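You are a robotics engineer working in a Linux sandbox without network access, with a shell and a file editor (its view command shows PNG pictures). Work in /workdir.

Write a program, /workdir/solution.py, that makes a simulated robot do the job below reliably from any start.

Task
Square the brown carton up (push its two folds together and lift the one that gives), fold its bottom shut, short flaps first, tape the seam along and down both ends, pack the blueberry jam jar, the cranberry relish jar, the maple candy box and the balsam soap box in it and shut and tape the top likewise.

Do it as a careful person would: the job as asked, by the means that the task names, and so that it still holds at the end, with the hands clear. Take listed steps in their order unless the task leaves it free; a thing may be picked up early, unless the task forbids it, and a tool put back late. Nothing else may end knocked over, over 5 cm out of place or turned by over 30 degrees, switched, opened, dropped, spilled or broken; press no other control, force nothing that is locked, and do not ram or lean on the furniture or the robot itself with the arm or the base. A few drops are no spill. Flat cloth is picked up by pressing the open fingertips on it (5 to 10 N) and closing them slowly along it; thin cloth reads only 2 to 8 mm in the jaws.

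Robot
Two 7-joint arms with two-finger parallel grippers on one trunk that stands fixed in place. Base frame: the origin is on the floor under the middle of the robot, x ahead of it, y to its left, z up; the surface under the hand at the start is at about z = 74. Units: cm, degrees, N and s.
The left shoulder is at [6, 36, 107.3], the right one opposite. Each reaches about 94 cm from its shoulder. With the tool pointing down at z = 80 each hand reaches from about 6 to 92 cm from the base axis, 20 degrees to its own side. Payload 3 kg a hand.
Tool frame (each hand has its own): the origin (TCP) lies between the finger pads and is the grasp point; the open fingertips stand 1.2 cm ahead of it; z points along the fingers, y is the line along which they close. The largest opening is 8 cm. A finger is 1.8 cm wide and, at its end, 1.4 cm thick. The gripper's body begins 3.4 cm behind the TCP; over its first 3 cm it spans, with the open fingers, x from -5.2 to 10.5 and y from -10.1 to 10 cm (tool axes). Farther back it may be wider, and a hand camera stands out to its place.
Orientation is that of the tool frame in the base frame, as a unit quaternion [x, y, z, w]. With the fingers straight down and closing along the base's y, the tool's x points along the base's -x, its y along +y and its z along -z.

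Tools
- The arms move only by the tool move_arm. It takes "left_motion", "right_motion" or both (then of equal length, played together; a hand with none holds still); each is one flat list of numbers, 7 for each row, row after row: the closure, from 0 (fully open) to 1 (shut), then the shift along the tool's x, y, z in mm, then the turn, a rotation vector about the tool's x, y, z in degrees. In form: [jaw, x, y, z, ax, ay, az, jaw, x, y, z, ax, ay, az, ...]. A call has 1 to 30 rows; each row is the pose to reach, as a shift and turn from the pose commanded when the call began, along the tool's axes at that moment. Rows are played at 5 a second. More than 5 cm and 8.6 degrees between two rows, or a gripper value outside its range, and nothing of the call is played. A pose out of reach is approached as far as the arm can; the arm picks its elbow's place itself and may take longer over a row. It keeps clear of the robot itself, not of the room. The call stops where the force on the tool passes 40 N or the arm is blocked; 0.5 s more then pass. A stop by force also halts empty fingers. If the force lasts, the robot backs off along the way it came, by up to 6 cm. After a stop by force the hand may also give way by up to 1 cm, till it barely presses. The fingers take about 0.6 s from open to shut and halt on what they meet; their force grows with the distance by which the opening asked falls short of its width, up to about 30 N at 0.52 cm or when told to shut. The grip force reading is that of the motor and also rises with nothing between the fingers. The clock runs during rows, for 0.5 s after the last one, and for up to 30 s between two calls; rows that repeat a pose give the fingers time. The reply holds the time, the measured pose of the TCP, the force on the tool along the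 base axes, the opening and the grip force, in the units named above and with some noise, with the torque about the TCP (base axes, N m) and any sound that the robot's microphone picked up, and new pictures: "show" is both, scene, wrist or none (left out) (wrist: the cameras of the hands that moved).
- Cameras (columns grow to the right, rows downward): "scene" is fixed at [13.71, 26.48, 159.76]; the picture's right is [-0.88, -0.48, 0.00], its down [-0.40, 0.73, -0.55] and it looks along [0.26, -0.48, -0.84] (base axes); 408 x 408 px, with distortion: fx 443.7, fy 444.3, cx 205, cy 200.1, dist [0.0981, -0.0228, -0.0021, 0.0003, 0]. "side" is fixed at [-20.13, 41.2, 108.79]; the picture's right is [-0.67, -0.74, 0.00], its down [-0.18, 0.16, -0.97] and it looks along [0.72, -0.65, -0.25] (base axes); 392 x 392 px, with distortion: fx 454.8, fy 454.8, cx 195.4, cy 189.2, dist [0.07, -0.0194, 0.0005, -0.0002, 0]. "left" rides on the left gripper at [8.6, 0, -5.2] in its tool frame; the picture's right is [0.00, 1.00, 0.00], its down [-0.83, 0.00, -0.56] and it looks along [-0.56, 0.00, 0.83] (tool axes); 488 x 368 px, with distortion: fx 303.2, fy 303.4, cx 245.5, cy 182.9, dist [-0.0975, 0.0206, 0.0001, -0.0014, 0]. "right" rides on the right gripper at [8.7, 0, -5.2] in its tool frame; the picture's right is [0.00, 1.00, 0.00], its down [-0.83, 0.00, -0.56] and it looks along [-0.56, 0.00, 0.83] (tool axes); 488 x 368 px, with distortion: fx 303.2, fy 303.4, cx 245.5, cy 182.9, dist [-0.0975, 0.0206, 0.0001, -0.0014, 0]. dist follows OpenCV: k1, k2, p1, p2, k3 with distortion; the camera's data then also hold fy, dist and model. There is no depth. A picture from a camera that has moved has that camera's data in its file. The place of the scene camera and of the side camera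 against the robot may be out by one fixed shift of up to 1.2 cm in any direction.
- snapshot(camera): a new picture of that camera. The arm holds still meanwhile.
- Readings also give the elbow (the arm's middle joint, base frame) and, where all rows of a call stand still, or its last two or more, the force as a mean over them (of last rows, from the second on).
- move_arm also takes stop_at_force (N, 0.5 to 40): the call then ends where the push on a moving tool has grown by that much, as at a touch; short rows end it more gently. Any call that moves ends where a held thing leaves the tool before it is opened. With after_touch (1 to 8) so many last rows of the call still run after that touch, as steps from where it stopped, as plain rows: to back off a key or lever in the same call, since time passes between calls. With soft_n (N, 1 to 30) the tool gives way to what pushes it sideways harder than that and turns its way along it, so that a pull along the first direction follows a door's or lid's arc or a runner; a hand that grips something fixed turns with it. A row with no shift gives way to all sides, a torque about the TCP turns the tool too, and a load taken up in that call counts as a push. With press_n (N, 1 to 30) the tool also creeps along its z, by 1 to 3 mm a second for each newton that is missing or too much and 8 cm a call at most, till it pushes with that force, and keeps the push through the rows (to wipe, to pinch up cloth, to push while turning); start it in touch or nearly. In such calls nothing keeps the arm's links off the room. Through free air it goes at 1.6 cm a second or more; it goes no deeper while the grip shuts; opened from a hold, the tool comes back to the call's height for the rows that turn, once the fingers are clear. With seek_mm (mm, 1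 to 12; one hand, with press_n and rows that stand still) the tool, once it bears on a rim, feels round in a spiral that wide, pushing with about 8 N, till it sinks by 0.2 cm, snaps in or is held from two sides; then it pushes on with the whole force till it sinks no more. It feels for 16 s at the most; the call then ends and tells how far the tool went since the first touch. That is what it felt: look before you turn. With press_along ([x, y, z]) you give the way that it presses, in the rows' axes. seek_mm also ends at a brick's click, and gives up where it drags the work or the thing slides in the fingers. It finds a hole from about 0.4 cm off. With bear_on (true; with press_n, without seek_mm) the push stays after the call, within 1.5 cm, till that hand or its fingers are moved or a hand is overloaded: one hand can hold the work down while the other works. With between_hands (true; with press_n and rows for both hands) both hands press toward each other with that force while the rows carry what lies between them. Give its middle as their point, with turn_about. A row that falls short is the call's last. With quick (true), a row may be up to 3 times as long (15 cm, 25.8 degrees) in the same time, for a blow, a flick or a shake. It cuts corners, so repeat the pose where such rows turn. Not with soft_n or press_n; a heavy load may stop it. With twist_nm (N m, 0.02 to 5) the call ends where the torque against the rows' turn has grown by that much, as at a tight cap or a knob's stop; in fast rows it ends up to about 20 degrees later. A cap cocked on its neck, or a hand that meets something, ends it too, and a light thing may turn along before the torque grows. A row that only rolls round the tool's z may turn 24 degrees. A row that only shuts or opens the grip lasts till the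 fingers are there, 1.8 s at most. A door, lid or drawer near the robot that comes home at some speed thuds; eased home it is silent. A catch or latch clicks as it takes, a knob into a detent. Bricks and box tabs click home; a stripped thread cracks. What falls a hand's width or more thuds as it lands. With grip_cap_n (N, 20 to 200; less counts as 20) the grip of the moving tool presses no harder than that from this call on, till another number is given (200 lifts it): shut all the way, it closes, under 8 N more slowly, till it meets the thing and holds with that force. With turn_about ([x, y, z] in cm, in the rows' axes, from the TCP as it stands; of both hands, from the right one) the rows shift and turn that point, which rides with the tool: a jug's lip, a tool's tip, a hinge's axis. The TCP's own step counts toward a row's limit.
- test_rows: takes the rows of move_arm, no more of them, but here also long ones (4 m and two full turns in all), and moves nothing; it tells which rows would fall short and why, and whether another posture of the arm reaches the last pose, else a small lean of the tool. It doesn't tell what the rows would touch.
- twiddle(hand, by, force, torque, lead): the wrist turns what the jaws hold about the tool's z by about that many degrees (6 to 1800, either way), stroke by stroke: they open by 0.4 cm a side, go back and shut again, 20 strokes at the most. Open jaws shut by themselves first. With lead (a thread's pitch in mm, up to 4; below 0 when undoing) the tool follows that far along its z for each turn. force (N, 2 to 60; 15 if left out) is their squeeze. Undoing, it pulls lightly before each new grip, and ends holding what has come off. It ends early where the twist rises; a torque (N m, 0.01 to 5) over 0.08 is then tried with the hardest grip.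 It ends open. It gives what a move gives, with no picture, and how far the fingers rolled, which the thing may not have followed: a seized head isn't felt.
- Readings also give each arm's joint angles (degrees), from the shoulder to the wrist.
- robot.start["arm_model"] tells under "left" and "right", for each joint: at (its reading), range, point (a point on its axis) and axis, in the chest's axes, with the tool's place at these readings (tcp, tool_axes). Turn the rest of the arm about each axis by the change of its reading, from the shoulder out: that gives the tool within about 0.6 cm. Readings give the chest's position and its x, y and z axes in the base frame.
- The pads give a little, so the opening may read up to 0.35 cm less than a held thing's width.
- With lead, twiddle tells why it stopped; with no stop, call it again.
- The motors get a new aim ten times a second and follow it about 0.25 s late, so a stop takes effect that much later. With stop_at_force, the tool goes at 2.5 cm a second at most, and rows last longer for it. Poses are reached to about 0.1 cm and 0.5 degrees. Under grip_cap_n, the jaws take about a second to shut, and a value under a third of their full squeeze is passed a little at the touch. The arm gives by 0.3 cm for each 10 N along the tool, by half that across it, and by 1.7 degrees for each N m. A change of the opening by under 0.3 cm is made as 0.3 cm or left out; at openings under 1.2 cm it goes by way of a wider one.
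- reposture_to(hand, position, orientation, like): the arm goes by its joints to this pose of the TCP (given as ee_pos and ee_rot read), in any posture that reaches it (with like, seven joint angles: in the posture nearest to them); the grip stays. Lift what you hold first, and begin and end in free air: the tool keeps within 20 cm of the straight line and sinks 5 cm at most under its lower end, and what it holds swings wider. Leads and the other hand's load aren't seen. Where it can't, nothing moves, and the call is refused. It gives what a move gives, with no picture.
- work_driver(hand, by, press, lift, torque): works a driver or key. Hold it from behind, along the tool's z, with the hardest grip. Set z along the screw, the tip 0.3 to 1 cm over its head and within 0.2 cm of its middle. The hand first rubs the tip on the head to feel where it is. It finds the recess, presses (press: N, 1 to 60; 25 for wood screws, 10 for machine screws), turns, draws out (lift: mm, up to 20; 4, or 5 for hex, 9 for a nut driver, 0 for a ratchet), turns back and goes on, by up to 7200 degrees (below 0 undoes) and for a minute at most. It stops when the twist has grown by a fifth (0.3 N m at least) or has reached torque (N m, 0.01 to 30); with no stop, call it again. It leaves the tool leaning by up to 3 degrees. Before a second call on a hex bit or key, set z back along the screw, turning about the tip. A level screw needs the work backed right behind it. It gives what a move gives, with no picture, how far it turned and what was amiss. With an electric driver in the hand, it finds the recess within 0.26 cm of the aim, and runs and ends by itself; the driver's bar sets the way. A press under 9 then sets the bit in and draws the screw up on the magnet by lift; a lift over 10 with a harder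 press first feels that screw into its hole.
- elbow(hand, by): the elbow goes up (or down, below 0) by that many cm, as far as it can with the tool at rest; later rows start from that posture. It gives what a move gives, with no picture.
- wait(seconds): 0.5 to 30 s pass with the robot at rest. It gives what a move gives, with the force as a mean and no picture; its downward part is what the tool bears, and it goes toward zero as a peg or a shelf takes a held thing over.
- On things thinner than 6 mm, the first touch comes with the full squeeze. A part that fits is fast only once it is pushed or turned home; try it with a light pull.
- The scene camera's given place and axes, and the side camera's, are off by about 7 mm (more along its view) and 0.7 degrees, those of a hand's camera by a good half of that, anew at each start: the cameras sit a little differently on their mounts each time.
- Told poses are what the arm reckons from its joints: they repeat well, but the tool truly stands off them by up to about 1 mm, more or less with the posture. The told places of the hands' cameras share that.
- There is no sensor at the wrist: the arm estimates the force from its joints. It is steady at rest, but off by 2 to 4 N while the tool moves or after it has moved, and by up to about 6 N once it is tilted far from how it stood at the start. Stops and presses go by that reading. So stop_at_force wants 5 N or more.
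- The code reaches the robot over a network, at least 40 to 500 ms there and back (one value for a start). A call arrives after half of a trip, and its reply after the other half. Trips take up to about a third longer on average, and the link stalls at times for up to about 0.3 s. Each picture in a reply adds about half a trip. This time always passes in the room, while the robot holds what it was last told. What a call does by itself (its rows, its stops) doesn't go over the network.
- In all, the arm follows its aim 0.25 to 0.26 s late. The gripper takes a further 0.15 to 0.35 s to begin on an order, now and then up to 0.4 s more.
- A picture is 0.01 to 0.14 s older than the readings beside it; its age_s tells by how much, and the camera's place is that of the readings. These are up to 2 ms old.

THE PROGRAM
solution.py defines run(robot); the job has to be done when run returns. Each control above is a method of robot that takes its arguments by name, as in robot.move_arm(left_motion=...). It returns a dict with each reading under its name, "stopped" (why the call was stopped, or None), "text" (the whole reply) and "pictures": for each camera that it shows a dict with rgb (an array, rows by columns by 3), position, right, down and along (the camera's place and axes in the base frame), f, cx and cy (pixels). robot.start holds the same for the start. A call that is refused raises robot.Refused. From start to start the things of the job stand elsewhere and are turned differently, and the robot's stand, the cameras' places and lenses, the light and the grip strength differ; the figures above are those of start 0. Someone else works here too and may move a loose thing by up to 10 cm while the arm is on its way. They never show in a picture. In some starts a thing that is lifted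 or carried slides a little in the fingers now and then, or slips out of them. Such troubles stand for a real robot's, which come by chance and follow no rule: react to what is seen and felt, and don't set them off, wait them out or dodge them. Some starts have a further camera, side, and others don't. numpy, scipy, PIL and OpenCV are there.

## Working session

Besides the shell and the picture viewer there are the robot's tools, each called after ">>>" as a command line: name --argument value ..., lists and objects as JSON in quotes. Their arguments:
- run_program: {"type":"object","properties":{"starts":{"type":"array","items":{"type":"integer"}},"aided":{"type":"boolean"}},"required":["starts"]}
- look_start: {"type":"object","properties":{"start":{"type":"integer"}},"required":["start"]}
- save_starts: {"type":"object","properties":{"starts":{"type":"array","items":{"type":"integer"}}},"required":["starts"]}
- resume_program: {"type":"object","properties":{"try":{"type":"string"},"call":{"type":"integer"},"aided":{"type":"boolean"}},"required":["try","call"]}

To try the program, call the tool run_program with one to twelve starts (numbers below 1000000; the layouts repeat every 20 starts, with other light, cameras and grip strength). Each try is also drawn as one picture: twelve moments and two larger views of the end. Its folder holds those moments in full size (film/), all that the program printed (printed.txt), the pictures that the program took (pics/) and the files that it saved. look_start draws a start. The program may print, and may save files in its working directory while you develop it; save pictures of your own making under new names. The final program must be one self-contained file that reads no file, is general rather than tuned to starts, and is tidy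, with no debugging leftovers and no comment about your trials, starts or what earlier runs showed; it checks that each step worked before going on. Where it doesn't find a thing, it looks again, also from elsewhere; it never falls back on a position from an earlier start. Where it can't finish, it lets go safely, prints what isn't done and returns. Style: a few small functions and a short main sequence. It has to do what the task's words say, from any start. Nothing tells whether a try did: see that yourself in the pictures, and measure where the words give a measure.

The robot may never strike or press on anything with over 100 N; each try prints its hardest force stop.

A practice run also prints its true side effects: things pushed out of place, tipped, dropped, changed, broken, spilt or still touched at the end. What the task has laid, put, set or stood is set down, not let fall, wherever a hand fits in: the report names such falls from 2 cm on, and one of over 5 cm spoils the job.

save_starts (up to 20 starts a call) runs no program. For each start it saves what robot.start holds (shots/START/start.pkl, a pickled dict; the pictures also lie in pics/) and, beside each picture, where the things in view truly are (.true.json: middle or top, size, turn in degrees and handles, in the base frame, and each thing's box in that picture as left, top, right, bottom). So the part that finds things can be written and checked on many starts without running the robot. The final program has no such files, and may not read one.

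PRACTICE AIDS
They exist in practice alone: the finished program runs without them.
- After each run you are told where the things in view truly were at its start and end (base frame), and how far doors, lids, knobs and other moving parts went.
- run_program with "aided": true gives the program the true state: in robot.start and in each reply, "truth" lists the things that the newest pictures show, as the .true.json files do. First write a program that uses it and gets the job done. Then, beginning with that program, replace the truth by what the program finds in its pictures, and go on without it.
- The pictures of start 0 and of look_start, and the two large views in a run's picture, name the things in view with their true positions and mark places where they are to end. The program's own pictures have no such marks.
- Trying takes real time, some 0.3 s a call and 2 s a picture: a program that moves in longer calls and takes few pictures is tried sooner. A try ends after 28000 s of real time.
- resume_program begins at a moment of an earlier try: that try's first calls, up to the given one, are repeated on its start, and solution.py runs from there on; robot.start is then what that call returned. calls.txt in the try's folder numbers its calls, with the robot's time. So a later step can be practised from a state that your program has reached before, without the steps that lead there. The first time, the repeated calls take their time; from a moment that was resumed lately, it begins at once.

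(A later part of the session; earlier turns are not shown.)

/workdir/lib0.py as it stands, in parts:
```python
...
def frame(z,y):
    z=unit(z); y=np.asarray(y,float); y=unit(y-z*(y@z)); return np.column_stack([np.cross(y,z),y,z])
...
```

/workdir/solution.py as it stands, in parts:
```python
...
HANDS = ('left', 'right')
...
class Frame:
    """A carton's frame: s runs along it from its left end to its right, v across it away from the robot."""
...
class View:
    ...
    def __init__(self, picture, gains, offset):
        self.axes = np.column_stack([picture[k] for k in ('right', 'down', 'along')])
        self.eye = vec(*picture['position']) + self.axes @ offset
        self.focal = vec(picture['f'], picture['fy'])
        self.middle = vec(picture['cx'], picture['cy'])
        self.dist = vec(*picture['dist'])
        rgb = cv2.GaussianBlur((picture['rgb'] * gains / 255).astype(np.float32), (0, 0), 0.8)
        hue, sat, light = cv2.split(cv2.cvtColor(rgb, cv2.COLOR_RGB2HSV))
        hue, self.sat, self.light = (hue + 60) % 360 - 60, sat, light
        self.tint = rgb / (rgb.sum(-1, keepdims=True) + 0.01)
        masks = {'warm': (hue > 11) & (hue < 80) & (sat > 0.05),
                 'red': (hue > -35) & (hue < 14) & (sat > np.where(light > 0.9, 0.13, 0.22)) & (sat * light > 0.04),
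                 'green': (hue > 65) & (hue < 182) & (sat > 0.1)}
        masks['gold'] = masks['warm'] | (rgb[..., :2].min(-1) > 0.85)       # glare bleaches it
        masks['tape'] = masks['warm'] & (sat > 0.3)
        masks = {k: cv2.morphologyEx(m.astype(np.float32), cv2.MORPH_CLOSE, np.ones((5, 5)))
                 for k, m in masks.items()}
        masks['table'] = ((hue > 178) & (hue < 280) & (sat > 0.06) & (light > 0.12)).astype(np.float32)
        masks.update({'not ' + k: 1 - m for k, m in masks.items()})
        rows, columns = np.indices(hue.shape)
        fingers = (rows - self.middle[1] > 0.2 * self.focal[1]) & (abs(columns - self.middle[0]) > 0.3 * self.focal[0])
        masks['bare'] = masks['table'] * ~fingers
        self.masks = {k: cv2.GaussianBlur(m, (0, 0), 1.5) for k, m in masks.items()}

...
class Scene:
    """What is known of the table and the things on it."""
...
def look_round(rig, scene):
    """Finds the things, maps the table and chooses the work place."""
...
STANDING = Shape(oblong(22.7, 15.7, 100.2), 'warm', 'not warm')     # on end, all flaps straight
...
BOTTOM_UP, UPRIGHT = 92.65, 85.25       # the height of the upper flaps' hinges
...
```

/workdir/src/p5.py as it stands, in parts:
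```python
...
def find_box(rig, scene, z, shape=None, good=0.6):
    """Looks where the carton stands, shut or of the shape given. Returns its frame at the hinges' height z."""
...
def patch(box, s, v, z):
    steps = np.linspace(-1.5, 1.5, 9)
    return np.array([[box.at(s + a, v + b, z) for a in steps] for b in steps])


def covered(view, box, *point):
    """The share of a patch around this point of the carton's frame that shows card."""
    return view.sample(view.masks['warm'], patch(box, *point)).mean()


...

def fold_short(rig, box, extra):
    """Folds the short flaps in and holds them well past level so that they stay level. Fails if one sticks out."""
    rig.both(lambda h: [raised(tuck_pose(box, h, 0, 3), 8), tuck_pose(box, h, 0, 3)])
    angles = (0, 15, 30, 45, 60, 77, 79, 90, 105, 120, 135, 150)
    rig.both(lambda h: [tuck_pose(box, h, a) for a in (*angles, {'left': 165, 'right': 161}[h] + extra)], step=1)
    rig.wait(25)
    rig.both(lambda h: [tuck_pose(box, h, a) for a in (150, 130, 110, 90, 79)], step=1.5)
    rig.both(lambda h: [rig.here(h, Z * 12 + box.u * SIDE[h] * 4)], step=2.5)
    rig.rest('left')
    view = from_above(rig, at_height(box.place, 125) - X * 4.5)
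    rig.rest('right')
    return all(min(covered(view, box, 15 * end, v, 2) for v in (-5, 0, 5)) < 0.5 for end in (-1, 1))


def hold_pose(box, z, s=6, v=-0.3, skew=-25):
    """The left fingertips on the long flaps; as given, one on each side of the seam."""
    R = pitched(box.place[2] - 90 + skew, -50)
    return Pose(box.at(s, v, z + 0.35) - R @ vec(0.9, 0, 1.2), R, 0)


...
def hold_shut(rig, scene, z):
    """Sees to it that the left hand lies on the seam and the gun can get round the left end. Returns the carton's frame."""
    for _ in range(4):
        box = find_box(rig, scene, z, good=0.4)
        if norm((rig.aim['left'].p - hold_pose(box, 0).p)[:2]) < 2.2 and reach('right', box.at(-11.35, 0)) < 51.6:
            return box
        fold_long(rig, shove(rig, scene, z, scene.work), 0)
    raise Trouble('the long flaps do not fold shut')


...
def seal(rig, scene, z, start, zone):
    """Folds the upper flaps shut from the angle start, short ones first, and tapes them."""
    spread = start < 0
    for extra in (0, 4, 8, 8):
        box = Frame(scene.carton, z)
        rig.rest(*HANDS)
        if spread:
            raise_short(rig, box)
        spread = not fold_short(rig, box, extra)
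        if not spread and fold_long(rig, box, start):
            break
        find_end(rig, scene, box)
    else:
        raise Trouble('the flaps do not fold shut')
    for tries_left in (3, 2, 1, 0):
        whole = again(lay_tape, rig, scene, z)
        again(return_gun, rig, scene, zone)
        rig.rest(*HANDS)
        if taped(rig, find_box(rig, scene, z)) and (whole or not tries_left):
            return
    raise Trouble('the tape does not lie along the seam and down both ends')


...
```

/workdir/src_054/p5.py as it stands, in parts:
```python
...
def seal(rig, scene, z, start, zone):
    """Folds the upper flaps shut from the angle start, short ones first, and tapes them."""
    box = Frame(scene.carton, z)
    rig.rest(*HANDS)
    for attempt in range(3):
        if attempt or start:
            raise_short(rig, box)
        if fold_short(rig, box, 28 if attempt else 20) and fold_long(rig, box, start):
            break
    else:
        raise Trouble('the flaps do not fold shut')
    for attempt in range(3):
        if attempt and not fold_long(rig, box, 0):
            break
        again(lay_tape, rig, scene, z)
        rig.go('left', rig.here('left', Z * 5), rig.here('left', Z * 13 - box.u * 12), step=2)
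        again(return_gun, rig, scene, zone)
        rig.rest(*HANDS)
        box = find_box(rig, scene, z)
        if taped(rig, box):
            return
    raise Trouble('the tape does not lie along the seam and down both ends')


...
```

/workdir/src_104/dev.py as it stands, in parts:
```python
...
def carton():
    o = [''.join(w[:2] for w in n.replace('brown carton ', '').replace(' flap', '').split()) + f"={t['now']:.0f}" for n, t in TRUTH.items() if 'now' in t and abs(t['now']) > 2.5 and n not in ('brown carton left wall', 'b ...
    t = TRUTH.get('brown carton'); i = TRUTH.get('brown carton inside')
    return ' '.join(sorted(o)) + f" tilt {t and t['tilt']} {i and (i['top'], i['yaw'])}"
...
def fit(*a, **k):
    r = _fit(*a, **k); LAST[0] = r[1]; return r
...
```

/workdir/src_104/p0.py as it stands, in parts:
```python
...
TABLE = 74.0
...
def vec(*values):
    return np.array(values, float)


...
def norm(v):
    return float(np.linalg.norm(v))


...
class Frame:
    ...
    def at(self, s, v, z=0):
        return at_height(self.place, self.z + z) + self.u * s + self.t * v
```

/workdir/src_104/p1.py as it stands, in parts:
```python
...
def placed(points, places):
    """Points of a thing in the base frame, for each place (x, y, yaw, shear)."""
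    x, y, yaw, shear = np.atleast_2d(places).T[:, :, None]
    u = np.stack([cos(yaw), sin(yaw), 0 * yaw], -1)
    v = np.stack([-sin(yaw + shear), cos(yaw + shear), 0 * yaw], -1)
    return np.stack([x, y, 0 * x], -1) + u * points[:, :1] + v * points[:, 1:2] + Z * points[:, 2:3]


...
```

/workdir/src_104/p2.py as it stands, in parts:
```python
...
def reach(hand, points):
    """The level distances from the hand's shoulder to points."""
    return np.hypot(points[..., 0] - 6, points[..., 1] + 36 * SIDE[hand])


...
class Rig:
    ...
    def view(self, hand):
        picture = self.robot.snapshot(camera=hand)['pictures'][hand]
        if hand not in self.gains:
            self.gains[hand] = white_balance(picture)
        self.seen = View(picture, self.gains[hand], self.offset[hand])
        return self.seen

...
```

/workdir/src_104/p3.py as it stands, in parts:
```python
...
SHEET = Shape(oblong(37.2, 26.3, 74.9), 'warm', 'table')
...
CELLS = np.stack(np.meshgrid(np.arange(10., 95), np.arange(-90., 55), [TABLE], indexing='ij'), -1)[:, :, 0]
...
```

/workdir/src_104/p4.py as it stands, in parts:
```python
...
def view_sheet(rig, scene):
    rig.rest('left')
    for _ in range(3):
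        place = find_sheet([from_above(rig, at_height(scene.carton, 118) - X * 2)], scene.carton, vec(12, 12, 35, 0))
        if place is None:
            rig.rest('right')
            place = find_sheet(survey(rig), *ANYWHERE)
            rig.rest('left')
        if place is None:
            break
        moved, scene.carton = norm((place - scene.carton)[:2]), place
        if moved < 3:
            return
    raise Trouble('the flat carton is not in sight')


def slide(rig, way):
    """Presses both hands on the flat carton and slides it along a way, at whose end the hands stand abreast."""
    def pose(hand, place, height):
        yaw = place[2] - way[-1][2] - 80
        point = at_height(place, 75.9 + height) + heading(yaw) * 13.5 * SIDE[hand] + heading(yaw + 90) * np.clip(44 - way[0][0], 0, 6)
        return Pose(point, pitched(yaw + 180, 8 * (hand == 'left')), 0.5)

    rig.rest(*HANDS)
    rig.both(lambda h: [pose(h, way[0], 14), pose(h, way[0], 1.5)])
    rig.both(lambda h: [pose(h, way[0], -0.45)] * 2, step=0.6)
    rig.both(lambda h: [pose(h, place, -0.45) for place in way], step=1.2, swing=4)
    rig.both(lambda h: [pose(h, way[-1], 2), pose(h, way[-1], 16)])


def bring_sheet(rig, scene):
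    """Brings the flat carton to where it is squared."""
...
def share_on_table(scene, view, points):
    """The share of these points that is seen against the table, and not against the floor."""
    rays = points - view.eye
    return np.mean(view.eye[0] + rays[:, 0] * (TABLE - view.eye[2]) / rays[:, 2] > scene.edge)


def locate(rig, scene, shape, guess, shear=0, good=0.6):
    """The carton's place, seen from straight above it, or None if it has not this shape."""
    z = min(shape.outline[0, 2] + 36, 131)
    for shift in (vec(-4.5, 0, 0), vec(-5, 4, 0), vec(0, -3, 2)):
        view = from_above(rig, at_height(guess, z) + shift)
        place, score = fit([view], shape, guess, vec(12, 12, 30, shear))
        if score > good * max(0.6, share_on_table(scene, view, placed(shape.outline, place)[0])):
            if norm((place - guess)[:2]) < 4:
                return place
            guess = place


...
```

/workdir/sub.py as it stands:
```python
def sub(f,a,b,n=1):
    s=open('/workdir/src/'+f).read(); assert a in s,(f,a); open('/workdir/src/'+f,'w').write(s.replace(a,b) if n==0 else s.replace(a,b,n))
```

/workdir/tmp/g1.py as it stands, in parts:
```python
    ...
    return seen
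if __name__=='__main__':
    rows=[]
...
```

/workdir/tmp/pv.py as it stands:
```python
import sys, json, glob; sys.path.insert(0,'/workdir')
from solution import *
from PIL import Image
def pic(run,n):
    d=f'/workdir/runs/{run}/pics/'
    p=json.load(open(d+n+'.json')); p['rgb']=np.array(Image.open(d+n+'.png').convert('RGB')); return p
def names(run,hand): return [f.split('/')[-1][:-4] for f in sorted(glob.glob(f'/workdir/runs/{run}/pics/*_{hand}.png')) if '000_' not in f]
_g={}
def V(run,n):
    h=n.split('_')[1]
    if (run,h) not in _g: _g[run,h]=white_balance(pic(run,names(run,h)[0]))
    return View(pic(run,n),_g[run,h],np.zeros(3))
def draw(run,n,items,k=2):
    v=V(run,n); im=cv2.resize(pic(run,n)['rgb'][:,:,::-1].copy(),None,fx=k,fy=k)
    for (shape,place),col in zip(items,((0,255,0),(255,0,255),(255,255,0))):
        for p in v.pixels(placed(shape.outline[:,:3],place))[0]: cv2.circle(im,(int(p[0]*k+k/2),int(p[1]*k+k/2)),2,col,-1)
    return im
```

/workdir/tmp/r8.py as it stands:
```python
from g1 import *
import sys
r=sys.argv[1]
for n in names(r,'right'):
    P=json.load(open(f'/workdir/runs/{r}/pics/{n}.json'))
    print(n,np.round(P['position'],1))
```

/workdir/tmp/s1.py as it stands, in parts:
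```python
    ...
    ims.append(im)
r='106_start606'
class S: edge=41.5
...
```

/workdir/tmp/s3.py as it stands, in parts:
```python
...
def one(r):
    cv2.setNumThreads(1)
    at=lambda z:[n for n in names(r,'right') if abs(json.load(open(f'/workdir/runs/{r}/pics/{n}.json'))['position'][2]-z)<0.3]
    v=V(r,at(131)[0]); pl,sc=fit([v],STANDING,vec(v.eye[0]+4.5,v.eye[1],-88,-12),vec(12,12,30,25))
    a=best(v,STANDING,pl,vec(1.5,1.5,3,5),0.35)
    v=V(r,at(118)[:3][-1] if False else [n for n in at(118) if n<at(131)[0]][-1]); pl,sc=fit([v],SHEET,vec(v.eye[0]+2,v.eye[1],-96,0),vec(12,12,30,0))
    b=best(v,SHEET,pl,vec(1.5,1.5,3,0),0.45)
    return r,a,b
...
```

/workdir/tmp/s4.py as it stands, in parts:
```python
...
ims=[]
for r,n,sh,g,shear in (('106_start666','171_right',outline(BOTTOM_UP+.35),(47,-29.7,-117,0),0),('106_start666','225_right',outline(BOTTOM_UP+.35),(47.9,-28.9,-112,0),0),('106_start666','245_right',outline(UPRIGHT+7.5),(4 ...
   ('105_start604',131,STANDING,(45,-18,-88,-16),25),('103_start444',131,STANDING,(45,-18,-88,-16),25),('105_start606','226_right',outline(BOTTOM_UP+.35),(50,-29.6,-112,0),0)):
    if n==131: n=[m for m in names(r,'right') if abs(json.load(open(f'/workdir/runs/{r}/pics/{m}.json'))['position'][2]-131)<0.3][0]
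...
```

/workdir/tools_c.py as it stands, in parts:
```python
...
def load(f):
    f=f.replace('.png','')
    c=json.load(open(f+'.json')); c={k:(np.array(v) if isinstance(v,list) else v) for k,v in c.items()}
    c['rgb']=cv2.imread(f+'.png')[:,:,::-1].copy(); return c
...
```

View /workdir/tmp/a.png

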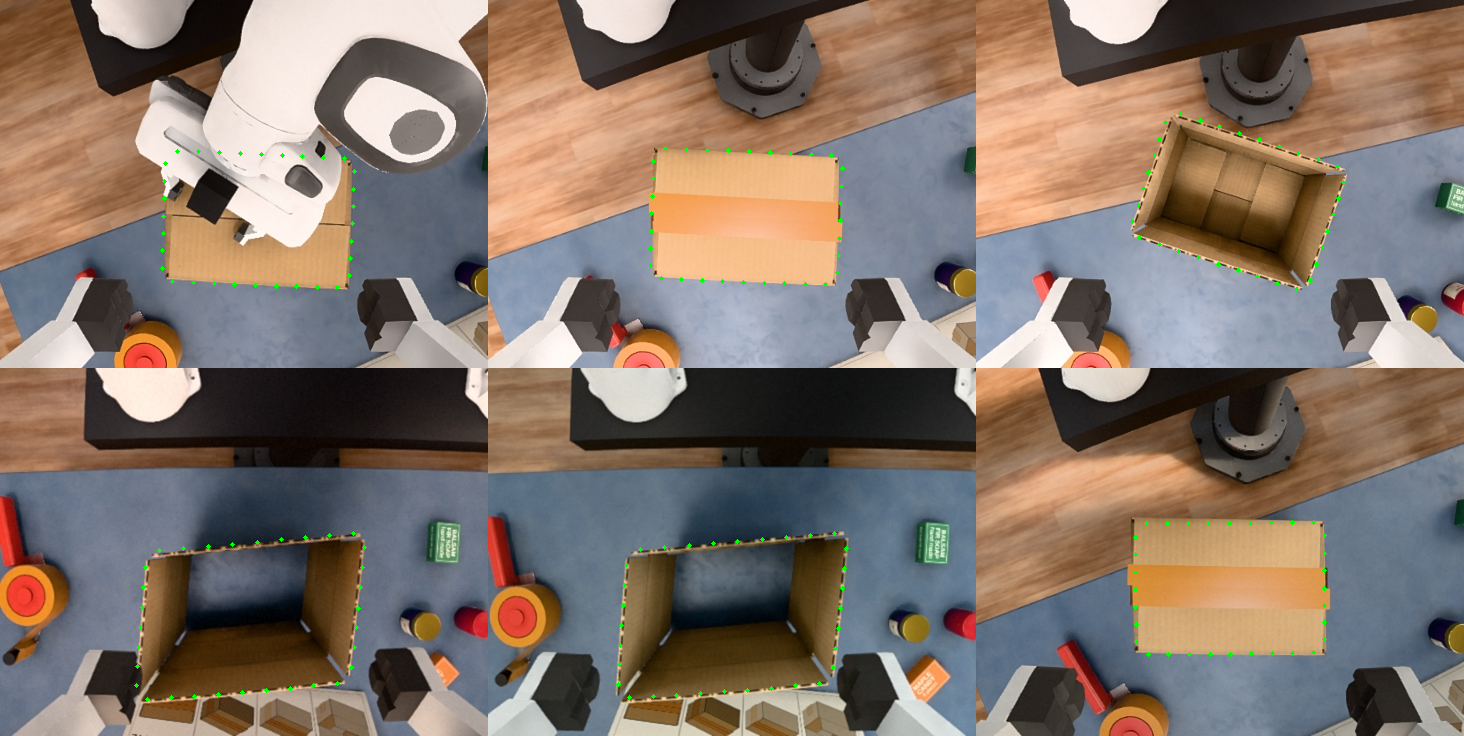

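```bash
cd /workdir; grep -n "DEV(" src/p4.py src/p5.py | cut -c1-170; python3 - <<'E'
from sub import sub
sub('p4.py','''    """The share of these points that is seen against the table, and not against the floor."""
    rays = points - view.eye
    return np.mean(view.eye[0] + rays[:, 0] * (TABLE - view.eye[2]) / rays[:, 2] > scene.edge)
''','''    """The share of these points that is seen against the table, and not against the floor or what stands behind."""
    rays = points.reshape(-1, 3) - view.eye
    hits = view.eye + rays * (TABLE - view.eye[2]) / rays[:, 2:]
    return ndimage.map_coordinates(scene.free, (hits - CELLS[0, 0]).T[:2], order=0).mean()
''')
sub('p4.py','share_on_table(scene, view, placed(shape.outline, place)[0])','share_on_table(scene, view, placed(shape.outline, place))')
sub('p4.py','''def slide(rig, way):''','''def calibrate_depth(rig, sheet):
    """Finds how far the right camera is out along its view, from the size at which it has just seen the flat carton."""
    def score(nearer):
        shape = SHEET._replace(outline=SHEET.outline + (0, 0, nearer, 0, 0))
        return fit([rig.seen], shape, sheet, vec(1.5, 1.5, 3, 0), slack=0.45, coarse=1)[1]

    rig.offset['right'][2] = max(np.linspace(-1.5, 1.5, 11), key=score)


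def slide(rig, way):''')
sub('p4.py','''    for _ in range(3):
        bring_sheet(rig, scene)
''','''    for attempt in range(3):
        bring_sheet(rig, scene)
        if attempt == 0:
            calibrate_depth(rig, scene.carton)
''')
sub('p5.py','def fold_short(rig, box, extra):','def fold_short(rig, scene, box, extra):')
sub('p5.py','not fold_short(rig, box, extra)','not fold_short(rig, scene, box, extra)')
sub('p5.py','''    return all(min(covered(view, box, 15 * end, v, 2) for v in (-5, 0, 5)) < 0.5 for end in (-1, 1))''',
'''    ends = [end for end in (-1, 1) if share_on_table(scene, view, patch(box, 15 * end, 5, 2)) > 0.6]      # a floor may look like card
    return all(min(covered(view, box, 15 * end, v, 2) for v in (-5, 0, 5)) < 0.5 for end in ends)''')
sub('p5.py','''    """Sees to it that the left hand lies on the seam and the gun can get round the left end. Returns the carton's frame."""
    for _ in range(4):
        box = find_box(rig, scene, z, good=0.4)
        if norm((rig.aim['left'].p - hold_pose(box, 0).p)[:2]) < 2.2 and reach('right', box.at(-11.35, 0)) < 51.6:
''','''    """Sees to it that the carton stands firmly and within the gun's reach, the left hand on its seam. Returns its frame."""
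    for _ in range(4):
        box = find_box(rig, scene, z, good=0.4)
        well_placed = box.place[0] > scene.edge + 4.2 and reach('right', box.at(-11.35, 0)) < 51.6
        if well_placed and norm((rig.aim['left'].p - hold_pose(box, 0).p)[:2]) < 2.2:
''')
E
./mkf.sh; cat mkd.sh; cat src/dev.py
```

```text
src/p5.py:188:    DEV('seat', handle.mean())
src/p5.py:196:    DEV('roll', way[-1], push, rig.opening('right'), rig.state['right_gripper_force'], 'T', round(box.t @ rig.state['right_wrist_torque'], 2), 'F', vec(box.
src/p5.py:251:        DEV('contrast', sat[:, 1:3].min(1) - sat[:, ::3].mean(1))
1490 ../solution.py
c7bde7d6caea48fa51427fe6c56c7e74  ../solution.py
#!/bin/bash
# mkd.sh [keep file]: dev build, optionally resuming after a kept step
cd /workdir; cat src/p[0-7].py src/dev.py > solution.py
[ -n "$1" ] && echo "BLOB = '$(cat $1)'" >> solution.py
cd tmp && python3 -c "import sys; sys.path.insert(0,'..'); import solution" && python3 -m pyflakes ../solution.py 2>/dev/null | grep -v redefin


# ---- dev hooks
import pickle, base64, zlib, traceback
np.set_printoptions(precision=2, suppress=True, linewidth=200)
VERBOSE = False; SC = []; REL = [None, None]; TRUTH = {}; CALLS = [0]; RIG = []; LOG = open('log.txt', 'w')
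def log(*a): print(*a, file=LOG, flush=True)
class Spy:
    def __init__(s, r): s.r = r; s.start = r.start; s.Refused = r.Refused; s.note(r.start)
    def note(s, x):
        for t in x.get('truth') or []: TRUTH[t['name']] = t
    def __getattr__(s, n):
        def f(**kw):
            x = getattr(s.r, n)(**kw); CALLS[0] += 1; s.note(x)
            ex = [l for l in x['text'].split('\n') if not l.startswith(('time','left_','right_','chest','left joints','right joints','pictures','stops so far','stopped in'))] if n != 'snapshot' else []
            if x.get('stopped'): ex.append(x['stopped'].split(';')[0])
            if ex: log(f'  !{CALLS[0]} {n} in', [q.name for q in traceback.extract_stack()[:-1] if q.name not in ('g', 'f', 'play', 'attempt', 'move', 'go', 'both', 'again')][-2:], ' / '.join(ex).replace('approached as far as the arm can', '')[:230])
            for h in HANDS if n == 'move_arm' else ():
                if h + '_motion' in kw:
                    q = np.array(x[h + '_joint angles']); lo, hi = np.array(s.start['arm_model'][h]['range']).T; m = np.minimum(q - lo, hi - q)
                    if m.min() < 4: log(f'      lim {CALLS[0]}', h, f'j{m.argmin() + 1}={q[m.argmin()]:.0f}', [f.name for f in traceback.extract_stack()[:-1] if f.name not in ('g', 'f', 'play', 'attempt', 'move', 'go', 'both', 'again', 'carry', 'follow')][-1])
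            if SC and SC[0].held and n != 'snapshot':
                name = SC[0].held; h = THINGS[name].hand; t = truth_of(name)
                if t:
                    R = Rotation.from_quat(x[h + '_ee_rot']).as_matrix(); rel = R.T @ (vec(*t[0]) - x[h + '_ee_pos'])
                    if VERBOSE or REL[0] != name or norm(rel - REL[1]) > 0.3:
                        log(f"    ~{CALLS[0]} t={x['time']:.1f} {name[:9]} rel {rel} z {x[h + '_ee_pos'][2]:.0f} tilt {t[2]} o {x[h + '_opening']} g {x[h + '_gripper_force']} F {vec(*x[h + '_contact_force'])} T {R.T @ x[h + '_wrist_torque']}"); REL[:] = name, rel
            return x
        return f
def say(tag=''):
    g = RIG[0]; l = g.state
    log(f"#{CALLS[0]} {tag} t={l['time']:.0f}", *[f"| {h[0]} {g.measured(h,0).p.round(1)} F{g.force(h).round(0)} o{l[h+'_opening']:.1f} {[round(v) for v in l[h+'_joint angles']]}" for h in HANDS])
def carton():
    o = [''.join(w[:2] for w in n.replace('brown carton ', '').replace(' flap', '').split()) + f"={t['now']:.0f}" for n, t in TRUTH.items() if 'now' in t and abs(t['now']) > 2.5 and n not in ('brown carton left wall', 'brown carton right wall')]
    t = TRUTH.get('brown carton'); i = TRUTH.get('brown carton inside')
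    return ' '.join(sorted(o)) + f" tilt {t and t['tilt']} {i and (i['top'], i['yaw'])}"
def spy(name, after):
    f = globals()[name]
    def g(*a, **k):
        r = f(*a, **k); after(r, *a); return r
    globals()[name] = g
def truth_of(name):
    t = TRUTH.get('red tape gun' if name == GUN else name); return t and (t['centre'], t['yaw'], t.get('tilt'))
_fit = fit; LAST = [0]
def fit(*a, **k):
    r = _fit(*a, **k); LAST[0] = r[1]; return r
def peek(rig):
    if TRUTH: rig.robot.snapshot(camera='scene')
    return carton()
def DEV(tag, *a): log('   ', tag, *a)
spy('take', lambda r, rig, sc, n, *a: log(f'#{CALLS[0]} took', n, sc.places[n][:3], truth_of(n), 'o', rig.opening(THINGS[n].hand)))
spy('locate', lambda r, *a: log(f'#{CALLS[0]} locate', r, round(float(LAST[0]), 2), carton()))
spy('view_sheet', lambda r, rig, sc: log(f'#{CALLS[0]} sheet', Frame(sc.carton, 0).at(-7.5, 0)[:2], sc.carton[2].round(1), round(float(LAST[0]), 2), truth_of('brown carton')))
spy('fold_short', lambda r, rig, *a: log(f'#{CALLS[0]} short', r, peek(rig)))
spy('raise_short', lambda r, rig, *a: log(f'#{CALLS[0]} raised', peek(rig)))
spy('hold_down', lambda r, rig, *a: log(f'#{CALLS[0]} hold', rig.force('left')))
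spy('fold_long', lambda r, rig, *a: log(f'#{CALLS[0]} long', r, rig.force('left')))
spy('put_in', lambda r, rig, sc, n: (peek(rig), log(f'#{CALLS[0]} packed', n, truth_of(n))))
_wait = Rig.wait
def wait(rig, seconds):
    _wait(rig, seconds)
    if seconds > 15: log(f'#{CALLS[0]} dwell', ' '.join(w for w in peek(rig).split() if w[:2] in ('le', 'ri')), rig.force('left'), rig.force('right'))
Rig.wait = wait
def keep(tag, scene):
    rig = RIG[0]; log(f"#{CALLS[0]} KEEP {tag} t={rig.state['time']:.0f}")
    d = dict(calls=CALLS[0], aim={h: tuple(a) for h, a in rig.aim.items()}, gains=rig.gains, offset=rig.offset, scene=dict(vars(scene), grasp=None), step=tag)
    open(f'keep_{tag}.txt', 'w').write(base64.b64encode(zlib.compress(pickle.dumps(d))).decode())
BLOB = None
def run(robot):
    rig, scene, first = Rig(Spy(robot)), Scene(), 0; RIG.append(rig); SC.append(scene)
    if BLOB:
        d = pickle.loads(zlib.decompress(base64.b64decode(BLOB))); CALLS[0] = d['calls']; first = d['step'] + 1
        rig.aim = {h: Pose(*a) for h, a in d['aim'].items()}; rig.gains = d['gains']; rig.offset = d['offset']; scene.__dict__.update(d['scene'])
    if first == 7: find_box(rig, scene, UPRIGHT, SPREAD, good=0.3)
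    for number, step in list(enumerate(STEPS.values()))[first:]:
        try:
            step(rig, scene); keep(number, scene)
            if number == 0: log('edge', scene.edge, 'work', scene.work, rig.offset)
        except Trouble as why:
            log('STOP', why, [f'{q.name}:{q.lineno}' for q in traceback.extract_tb(why.__traceback__)]); say('END'); print('STOP', number, str(why)[:150])
            let_go(rig, scene); return
    print('DONE')
spy('find_handle', lambda r, rig: log(f'#{CALLS[0]} handle', r, round(float(LAST[0]), 2), truth_of(GUN)))
spy('lay_from_hanging', lambda r, rig, *a: log(f'#{CALLS[0]} laid', rig.opening('right'), rig.force('right')))
spy('draw_clear', lambda r, rig, *a: log(f'#{CALLS[0]} drawn', r))
python3.13: No module named pyflakes
```

```bash
cd /workdir; cat runs/106_start613/printed.txt; cd tmp; python3 r8.py 106_start613 | tr '\n' ' '
```

```text
the tape gun slipped; it is taken up again
The carton is packed and taped at its bottom and top.
007_right [ 44.  -44.  120.1] 010_right [ 54.1 -44.  120.2] 013_right [ 46.6 -63.8 105.1] 015_right [ 46.7 -63.7 105.1] 099_right [ 43.8 -36.3 118.1] 124_right [ 43.8 -23.9 118. ] 142_right [ 42.  -18.1 125.6] 157_right [ 37.9 -18.3 131. ] 168_right [ 38.  -24.9 131. ] 181_right [ 37.8 -25.2 124.9] 193_right [ 37.7 -25.  129. ] 196_right [ 46.6 -63.7 105.1] 199_right [ 33.8 -69.9  86.6] 204_right [ 33.8 -69.9  83.6] 214_right [ 39.9 -62.1 124.1] 216_right [ 37.4 -69.3 118.1] 225_right [ 40.1 -62.2 124.1] 227_right [ 37.5 -69.6 118. ] 240_right [ 40.  -62.1 124. ] 242_right [ 35.3 -64.5 118.1] 260_right [ 40.1 -62.1 124.1] 262_right [ 40.  -68.  118.1] 266_right [ 38.  -25.4 129.1] 277_right [ 37.9 -25.2 129.1] 289_right [ 38.2 -25.2 128.9] 292_right [ 46.6 -63.7 105.1] 294_right [ 34.9 -69.4  86.6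] 299_right [ 34.8 -69.4  83.6] 303_right [ 50.7  -3.2 123.7] 332_right [ 38.5 -25.4 129.2] 334_right [ 42.9 -25.4 118.8] 336_right [ 48.1  -2.  119. ] 338_right [ 37.7 -48.9 118.8] 340_right [ 38.4 -25.6 129.2] 359_right [ 37.9 -24.1 129. ] 375_right [ 37.6 -24.3 122.1] 394_right [ 38.  -24.2 121.9] 415_right [ 38.  -24.1 121.8] 433_right [ 37.8 -24.1 121.7] 452_right [ 37.7 -24.5 121.8] 468_right [ 37.7 -24.4 125.1] 480_right [ 37.7 -24.5 121.6] 483_right [ 46.6 -63.7 105.1] 485_right [ 34.4 -69.5  86.6] 490_right [ 34.4 -69.6  83.6] 494_right [ 53.3  -4.1 116.3] 521_right [ 37.7 -24.6 121.6] 523_right [ 42.2 -24.5 111.2] 525_right [ 51.7  -2.4 111.3] 527_right [ 32.6 -46.6 111.3] 529_right [ 47.4 -63.5 105.1] 
```

```bash
cd /workdir/tmp; cat > s5.py <<'E'
from pv import *
import solution as S, os
def scene_of(r):
    views=[V(r,n) for h in HANDS for n in names(r,h)[:2]]
    class R:
        def rest(s,*a): pass
    S.survey=lambda rig: views; S.Scene.calibrate=lambda *a: None
    sc=Scene(); look_round(R(),sc); return sc
if __name__=='__main__':
  for r in ['105_start604','105_start603','105_start605','105_start600','106_start606','106_start666','106_start619','106_start614']:
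    sc=scene_of(r)
    at=lambda z:[n for n in names(r,'right') if abs(json.load(open(f'/workdir/runs/{r}/pics/{n}.json'))['position'][2]-z)<0.3]
    v=V(r,at(131)[0]); pl,s=fit([v],STANDING,vec(v.eye[0]+4.5,v.eye[1],-88,-12),vec(12,12,30,25))
    o=[]
    for n in at(125)[:2]:
        w=V(r,n); b=Frame(vec(w.eye[0]+4.5,w.eye[1],sc.work[2]-4*('666' in r),0),UPRIGHT if o else BOTTOM_UP)
        o.append([round(float(share_on_table(sc,w,patch(b,15*e,5,2))),2) for e in (-1,1)])
    print(r,sc.edge,round(s,2),round(share_on_table(sc,v,placed(STANDING.outline,pl)),2),o)
E
python3 s5.py; cd ..; echo "spy('calibrate_depth', lambda r, rig, *a: log('depth', rig.offset))
spy('shove', lambda r, rig, *a: log(f'#{CALLS[0]} shoved', r.place))" >> src/dev.py; ./mkd.sh
```

```text
105_start604 21.5 0.55 0.78 [[0.89, 1.0], [1.0, 1.0]]
105_start603 21.5 0.73 0.84 [[1.0, 1.0], [1.0, 1.0]]
105_start605 21.5 0.71 0.91 [[1.0, 1.0], [1.0, 1.0]]
105_start600 22.5 0.91 1.0 [[1.0, 1.0], [1.0, 1.0]]
106_start606 42.5 0.55 1.0 []
106_start666 41.5 0.88 1.0 [[1.0, 0.83], [1.0, 0.27]]
106_start619 31.5 0.92 1.0 [[1.0, 1.0], [1.0, 1.0]]
106_start614 31.5 0.93 1.0 [[1.0, 1.0], [1.0, 1.0]]
```

>>> run_program --starts '[606,666,686,706]' --aided true

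```text
start 606: the program ran to its end; ended at 1088 s after 422 calls; force stops 0; side effects: none; picture: runs/107_start606/film.png
truly, at the start (base frame, cm): brown carton middle [61.3, -20.5, 74.2], turned -106.0 degrees; blueberry jam jar middle [73.5, 4.1, 76.8], turned 84.0 degrees; brown carton inside top [56.5, -19.1, 81.8], turned -106.0 degrees; cranberry relish jar middle [73.7, 13.9, 76.8], turned -109.0 degrees; maple candy box middle [60.0, 3.6, 75.5], turned 170.0 degrees; balsam soap box middle [55.7, 18.0, 75.5], turned 60.0 degrees; brown carton back wall middle [57.2, -34.9, 75.1], turned to 178.0 degrees (shut 90.0, open 0.0); brown carton back top flap middle [66.3, -37.5, 75.1], turned to 0.0 degrees (shut 90.0, open 0.0); brown carton back bottom flap middle [48.2, -32.4, 75.1], turned to 0.0 degrees (shut 90.0, open 0.0); brown carton right bottom flap middle [47.6, -35.8, 74.4], turned to -0.0 degrees (shut 90.0, open 0.0); brown carton front top flap middle [70.3, -23.0, 74.2], turned to 0.0 degrees (shut 90.0, open 0.0); red tape gun middle [65.4, -55.4, 76.9], turned 10.0 degrees; brown carton left wall middle [62.3, -17.1, 74.8], turned to 2.0 degrees (shut 90.0, open 0.0); brown carton left top flap middle [70.9, -19.5, 74.8], turned to 0.0 degrees (shut 90.0, open 0.0); brown carton front bottom flap middle [52.3, -17.9, 74.2], turned to 0.0 degrees (shut 90.0, open 0.0); brown carton left bottom flap middle [53.6, -14.7, 74.8], turned to 0.0 degrees (shut 90.0, open 0.0)
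truly, at the end (base frame, cm): brown carton middle [52.6, -33.0, 79.7], turned -116.0 degrees; blueberry jam jar middle [42.5, -28.3, 77.1], turned -177.0 degrees; brown carton inside top [45.6, -29.7, 74.8], turned -116.0 degrees; cranberry relish jar middle [48.9, -31.4, 77.1], turned 161.0 degrees; maple candy box middle [41.3, -35.3, 76.2], turned 161.0 degrees; balsam soap box middle [47.1, -22.9, 76.2], turned 149.0 degrees; brown carton front top flap middle [50.9, -32.2, 88.6], turned to 29.2 degrees (shut 90.0, open 0.0); brown carton right top flap middle [42.7, -36.1, 84.6], turned to 95.5 degrees (shut 90.0, open 0.0); brown carton right wall middle [40.9, -39.5, 79.7], turned to 92.0 degrees (shut 90.0, open 0.0); brown carton back top flap middle [40.5, -26.6, 88.7], turned to 26.0 degrees (shut 90.0, open 0.0); red tape gun middle [65.8, -55.4, 76.9], turned 10.0 degrees; brown carton right bottom flap middle [42.7, -36.1, 74.5], turned to 89.7 degrees (shut 90.0, open 0.0); brown carton left top flap middle [48.9, -22.7, 84.9], turned to 89.8 degrees (shut 90.0, open 0.0); brown carton back wall middle [39.0, -25.8, 79.7], turned to 88.0 degrees (shut 90.0, open 0.0); brown carton front bottom flap middle [49.1, -31.4, 74.2], turned to 90.0 degrees (shut 90.0, open 0.0)
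truly, parts that move: brown carton back wall turns from 90 (shut) to 0 (open) degrees: 178 at the start, 45 to 178 on the way, 88 at the end; brown carton back top flap turns from 90 (shut) to 0 (open) degrees: 0 at the start, -162.9 to 90.4 on the way, 26 at the end; brown carton back bottom flap turns from 90 (shut) to 0 (open) degrees: 0 at the start, 0 to 90.5 on the way, 90 at the end; brown carton right bottom flap turns from 90 (shut) to 0 (open) degrees: -0 at the start, -0.7 to 152.3 on the way, 89.7 at the end; brown carton front top flap turns from 90 (shut) to 0 (open) degrees: 0 at the start, -154.7 to 90.5 on the way, 29.2 at the end; brown carton left wall turns from 90 (shut) to 0 (open) degrees: 2 at the start, 2 to 135 on the way, 92 at the end; brown carton left top flap turns from 90 (shut) to 0 (open) degrees: 0 at the start, -160.3 to 152.4 on the way, 89.8 at the end; brown carton front bottom flap turns from 90 (shut) to 0 (open) degrees: 0 at the start, 0 to 90.5 on the way, 90 at the end
STOP 8 the long flaps do not fold shut

start 666: the program ran to its end; ended at 1165 s after 449 calls; force stops 0; side effects: none; picture: runs/107_start666/film.png
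truly, at the start (base frame, cm): brown carton middle [61.3, -20.5, 74.2], turned -106.0 degrees; blueberry jam jar middle [73.5, 4.1, 76.8], turned 84.0 degrees; brown carton inside top [56.5, -19.1, 81.8], turned -106.0 degrees; cranberry relish jar middle [73.7, 13.9, 76.8], turned -109.0 degrees; maple candy box middle [60.0, 3.6, 75.5], turned 170.0 degrees; balsam soap box middle [55.7, 18.0, 75.5], turned 60.0 degrees; brown carton back bottom flap middle [48.2, -32.4, 75.1], turned to 0.0 degrees (shut 90.0, open 0.0); brown carton right bottom flap middle [47.6, -35.8, 74.4], turned to -0.0 degrees (shut 90.0, open 0.0); brown carton back wall middle [57.2, -34.9, 75.1], turned to 178.0 degrees (shut 90.0, open 0.0); brown carton right wall middle [56.3, -38.3, 74.4], turned to 2.0 degrees (shut 90.0, open 0.0); brown carton front bottom flap middle [52.3, -17.9, 74.2], turned to 0.0 degrees (shut 90.0, open 0.0); brown carton left bottom flap middle [53.6, -14.7, 74.8], turned to 0.0 degrees (shut 90.0, open 0.0); brown carton left wall middle [62.3, -17.1, 74.8], turned to 2.0 degrees (shut 90.0, open 0.0); brown carton back top flap middle [66.3, -37.5, 75.1], turned to 0.0 degrees (shut 90.0, open 0.0); brown carton right top flap middle [64.9, -40.7, 74.4], turned to -0.0 degrees (shut 90.0, open 0.0); brown carton front top flap middle [70.3, -23.0, 74.2], turned to 0.0 degrees (shut 90.0, open 0.0)
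truly, at the end (base frame, cm): brown carton middle [52.8, -33.0, 79.7], turned -115.0 degrees; blueberry jam jar middle [42.8, -28.1, 77.1], turned -176.0 degrees; brown carton inside top [45.8, -29.8, 74.8], turned -115.0 degrees; cranberry relish jar middle [48.9, -31.1, 77.1], turned 164.0 degrees; maple candy box middle [41.7, -35.6, 76.2], turned 162.0 degrees; balsam soap box middle [46.9, -22.7, 76.2], turned 149.0 degrees; brown carton front top flap middle [51.2, -32.3, 88.7], turned to 27.2 degrees (shut 90.0, open 0.0); brown carton right top flap middle [42.9, -36.3, 84.5], turned to 95.6 degrees (shut 90.0, open 0.0); brown carton right wall middle [41.2, -39.6, 79.7], turned to 92.1 degrees (shut 90.0, open 0.0); brown carton back top flap middle [40.5, -26.7, 88.8], turned to 25.1 degrees (shut 90.0, open 0.0); red tape gun middle [65.7, -55.5, 76.9], turned 10.0 degrees; brown carton right bottom flap middle [42.9, -36.2, 74.5], turned to 89.7 degrees (shut 90.0, open 0.0); brown carton left top flap middle [48.9, -22.7, 84.6], turned to 95.4 degrees (shut 90.0, open 0.0); brown carton back wall middle [39.1, -26.0, 79.7], turned to 87.9 degrees (shut 90.0, open 0.0); brown carton front bottom flap middle [49.3, -31.4, 74.2], turned to 90.0 degrees (shut 90.0, open 0.0)
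truly, parts that move: brown carton back bottom flap turns from 90 (shut) to 0 (open) degrees: 0 at the start, 0 to 90.4 on the way, 90 at the end; brown carton right bottom flap turns from 90 (shut) to 0 (open) degrees: -0 at the start, -0.3 to 154.7 on the way, 89.7 at the end; brown carton back wall turns from 90 (shut) to 0 (open) degrees: 178 at the start, 45 to 178 on the way, 87.9 at the end; brown carton right wall turns from 90 (shut) to 0 (open) degrees: 2 at the start, 2 to 135 on the way, 92.1 at the end; brown carton front bottom flap turns from 90 (shut) to 0 (open) degrees: 0 at the start, 0 to 90.4 on the way, 90 at the end; brown carton left bottom flap turns from 90 (shut) to 0 (open) degrees: 0 at the start, -0.4 to 154.8 on the way, 89.7 at the end; brown carton left wall turns from 90 (shut) to 0 (open) degrees: 2 at the start, 2 to 135 on the way, 92.1 at the end; brown carton back top flap turns from 90 (shut) to 0 (open) degrees: 0 at the start, -165.7 to 90.5 on the way, 25.1 at the end
the maple candy box slipped
STOP 8 the long flaps do not fold shut

start 686: the program ran to its end; ended at 1055 s after 386 calls; force stops 0; side effects: balsam soap box was let fall 2 cm into its place; picture: runs/107_start686/film.png
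truly, at the start (base frame, cm): brown carton middle [61.3, -20.5, 74.2], turned -106.0 degrees; blueberry jam jar middle [73.5, 4.1, 76.8], turned 84.0 degrees; brown carton inside top [56.5, -19.1, 81.8], turned -106.0 degrees; cranberry relish jar middle [73.7, 13.9, 76.8], turned -109.0 degrees; maple candy box middle [60.0, 3.6, 75.5], turned 170.0 degrees; balsam soap box middle [55.7, 18.0, 75.5], turned 60.0 degrees; brown carton back bottom flap middle [48.2, -32.4, 75.1], turned to 0.0 degrees (shut 90.0, open 0.0); brown carton front bottom flap middle [52.3, -17.9, 74.2], turned to 0.0 degrees (shut 90.0, open 0.0); brown carton left bottom flap middle [53.6, -14.7, 74.8], turned to 0.0 degrees (shut 90.0, open 0.0); brown carton back wall middle [57.2, -34.9, 75.1], turned to 178.0 degrees (shut 90.0, open 0.0); brown carton right bottom flap middle [47.6, -35.8, 74.4], turned to -0.0 degrees (shut 90.0, open 0.0); brown carton left wall middle [62.3, -17.1, 74.8], turned to 2.0 degrees (shut 90.0, open 0.0); brown carton right wall middle [56.3, -38.3, 74.4], turned to 2.0 degrees (shut 90.0, open 0.0); brown carton back top flap middle [66.3, -37.5, 75.1], turned to 0.0 degrees (shut 90.0, open 0.0); brown carton front top flap middle [70.3, -23.0, 74.2], turned to 0.0 degrees (shut 90.0, open 0.0); brown carton left top flap middle [70.9, -19.5, 74.8], turned to 0.0 degrees (shut 90.0, open 0.0)
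truly, at the end (base frame, cm): brown carton middle [53.8, -32.8, 79.7], turned -115.0 degrees; blueberry jam jar middle [43.5, -28.0, 77.1], turned -176.0 degrees; brown carton inside top [46.9, -29.6, 74.8], turned -115.0 degrees; cranberry relish jar middle [49.9, -31.3, 77.1], turned 164.0 degrees; maple candy box middle [42.4, -35.0, 76.2], turned 161.0 degrees; balsam soap box middle [48.3, -22.6, 76.2], turned 150.0 degrees; brown carton right top flap middle [44.1, -36.1, 84.8], turned to 92.3 degrees (shut 90.0, open 0.0); brown carton right wall middle [42.3, -39.5, 79.7], turned to 92.2 degrees (shut 90.0, open 0.0); brown carton front top flap middle [50.4, -31.2, 85.3], turned to 90.3 degrees (shut 90.0, open 0.0); brown carton back top flap middle [43.6, -27.5, 85.3], turned to 90.5 degrees (shut 90.0, open 0.0); red tape gun middle [65.9, -55.5, 76.9], turned 9.0 degrees; brown carton right bottom flap middle [44.1, -36.1, 74.5], turned to 89.7 degrees (shut 90.0, open 0.0); brown carton left top flap middle [49.9, -22.6, 84.6], turned to 94.1 degrees (shut 90.0, open 0.0); brown carton back wall middle [40.1, -25.9, 79.7], turned to 87.8 degrees (shut 90.0, open 0.0); brown carton front bottom flap middle [50.4, -31.2, 74.2], turned to 90.0 degrees (shut 90.0, open 0.0)
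truly, parts that move: brown carton back bottom flap turns from 90 (shut) to 0 (open) degrees: 0 at the start, 0 to 90.5 on the way, 90 at the end; brown carton front bottom flap turns from 90 (shut) to 0 (open) degrees: 0 at the start, 0 to 90.4 on the way, 90 at the end; brown carton left bottom flap turns from 90 (shut) to 0 (open) degrees: 0 at the start, -0.8 to 157.7 on the way, 89.7 at the end; brown carton back wall turns from 90 (shut) to 0 (open) degrees: 178 at the start, 45 to 178 on the way, 87.8 at the end; brown carton right bottom flap turns from 90 (shut) to 0 (open) degrees: -0 at the start, -0 to 154.3 on the way, 89.7 at the end; brown carton left wall turns from 90 (shut) to 0 (open) degrees: 2 at the start, 2 to 135 on the way, 92.2 at the end; brown carton right wall turns from 90 (shut) to 0 (open) degrees: 2 at the start, 2 to 135 on the way, 92.2 at the end; brown carton back top flap turns from 90 (shut) to 0 (open) degrees: 0 at the start, -161.4 to 90.5 on the way, 90.5 at the end
DONE

start 706: the program ran to its end; ended at 1114 s after 423 calls; force stops 0; side effects: balsam soap box was let fall 2 cm into its place; picture: runs/107_start706/film.png
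truly, at the start (base frame, cm): brown carton middle [61.3, -20.5, 74.2], turned -106.0 degrees; blueberry jam jar middle [73.5, 4.1, 76.8], turned 84.0 degrees; brown carton inside top [56.5, -19.1, 81.8], turned -106.0 degrees; cranberry relish jar middle [73.7, 13.9, 76.8], turned -109.0 degrees; maple candy box middle [60.0, 3.6, 75.5], turned 170.0 degrees; balsam soap box middle [55.7, 18.0, 75.5], turned 60.0 degrees; brown carton back bottom flap middle [48.2, -32.4, 75.1], turned to 0.0 degrees (shut 90.0, open 0.0); brown carton back wall middle [57.2, -34.9, 75.1], turned to 178.0 degrees (shut 90.0, open 0.0); brown carton front bottom flap middle [52.3, -17.9, 74.2], turned to 0.0 degrees (shut 90.0, open 0.0); brown carton right bottom flap middle [47.6, -35.8, 74.4], turned to -0.0 degrees (shut 90.0, open 0.0); brown carton right wall middle [56.3, -38.3, 74.4], turned to 2.0 degrees (shut 90.0, open 0.0); brown carton left bottom flap middle [53.6, -14.7, 74.8], turned to 0.0 degrees (shut 90.0, open 0.0); brown carton left wall middle [62.3, -17.1, 74.8], turned to 2.0 degrees (shut 90.0, open 0.0); brown carton back top flap middle [66.3, -37.5, 75.1], turned to 0.0 degrees (shut 90.0, open 0.0); brown carton right top flap middle [64.9, -40.7, 74.4], turned to -0.0 degrees (shut 90.0, open 0.0); brown carton front top flap middle [70.3, -23.0, 74.2], turned to 0.0 degrees (shut 90.0, open 0.0)
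truly, at the end (base frame, cm): brown carton middle [52.4, -32.8, 79.7], turned -115.0 degrees; blueberry jam jar middle [42.2, -28.1, 77.1], turned -176.0 degrees; brown carton inside top [45.5, -29.6, 74.8], turned -115.0 degrees; cranberry relish jar middle [48.9, -30.9, 77.1], turned 164.0 degrees; maple candy box middle [41.1, -35.1, 76.2], turned 161.0 degrees; balsam soap box middle [47.3, -22.5, 76.2], turned 151.0 degrees; brown carton right top flap middle [42.6, -36.1, 84.8], turned to 92.1 degrees (shut 90.0, open 0.0); brown carton front top flap middle [50.8, -32.1, 88.7], turned to 28.0 degrees (shut 90.0, open 0.0); brown carton right wall middle [40.9, -39.5, 79.7], turned to 92.2 degrees (shut 90.0, open 0.0); brown carton back top flap middle [40.3, -26.5, 88.7], turned to 25.8 degrees (shut 90.0, open 0.0); red tape gun middle [65.8, -55.3, 76.9], turned 10.0 degrees; brown carton right bottom flap middle [42.6, -36.1, 74.5], turned to 89.7 degrees (shut 90.0, open 0.0); brown carton left top flap middle [48.6, -22.6, 84.8], turned to 91.6 degrees (shut 90.0, open 0.0); brown carton back wall middle [38.8, -25.8, 79.7], turned to 87.8 degrees (shut 90.0, open 0.0); brown carton front bottom flap middle [49.0, -31.2, 74.2], turned to 90.0 degrees (shut 90.0, open 0.0)
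truly, parts that move: brown carton back bottom flap turns from 90 (shut) to 0 (open) degrees: 0 at the start, 0 to 90.5 on the way, 90 at the end; brown carton back wall turns from 90 (shut) to 0 (open) degrees: 178 at the start, 45 to 178 on the way, 87.8 at the end; brown carton front bottom flap turns from 90 (shut) to 0 (open) degrees: 0 at the start, 0 to 90.4 on the way, 90 at the end; brown carton right bottom flap turns from 90 (shut) to 0 (open) degrees: -0 at the start, -0 to 153.7 on the way, 89.7 at the end; brown carton right wall turns from 90 (shut) to 0 (open) degrees: 2 at the start, 2 to 135 on the way, 92.2 at the end; brown carton left bottom flap turns from 90 (shut) to 0 (open) degrees: 0 at the start, -0.2 to 156.6 on the way, 89.7 at the end; brown carton left wall turns from 90 (shut) to 0 (open) degrees: 2 at the start, 2 to 135 on the way, 92.2 at the end; brown carton back top flap turns from 90 (shut) to 0 (open) degrees: 0 at the start, -163.4 to 90.4 on the way, 25.8 at the end
STOP 8 the long flaps do not fold shut
```

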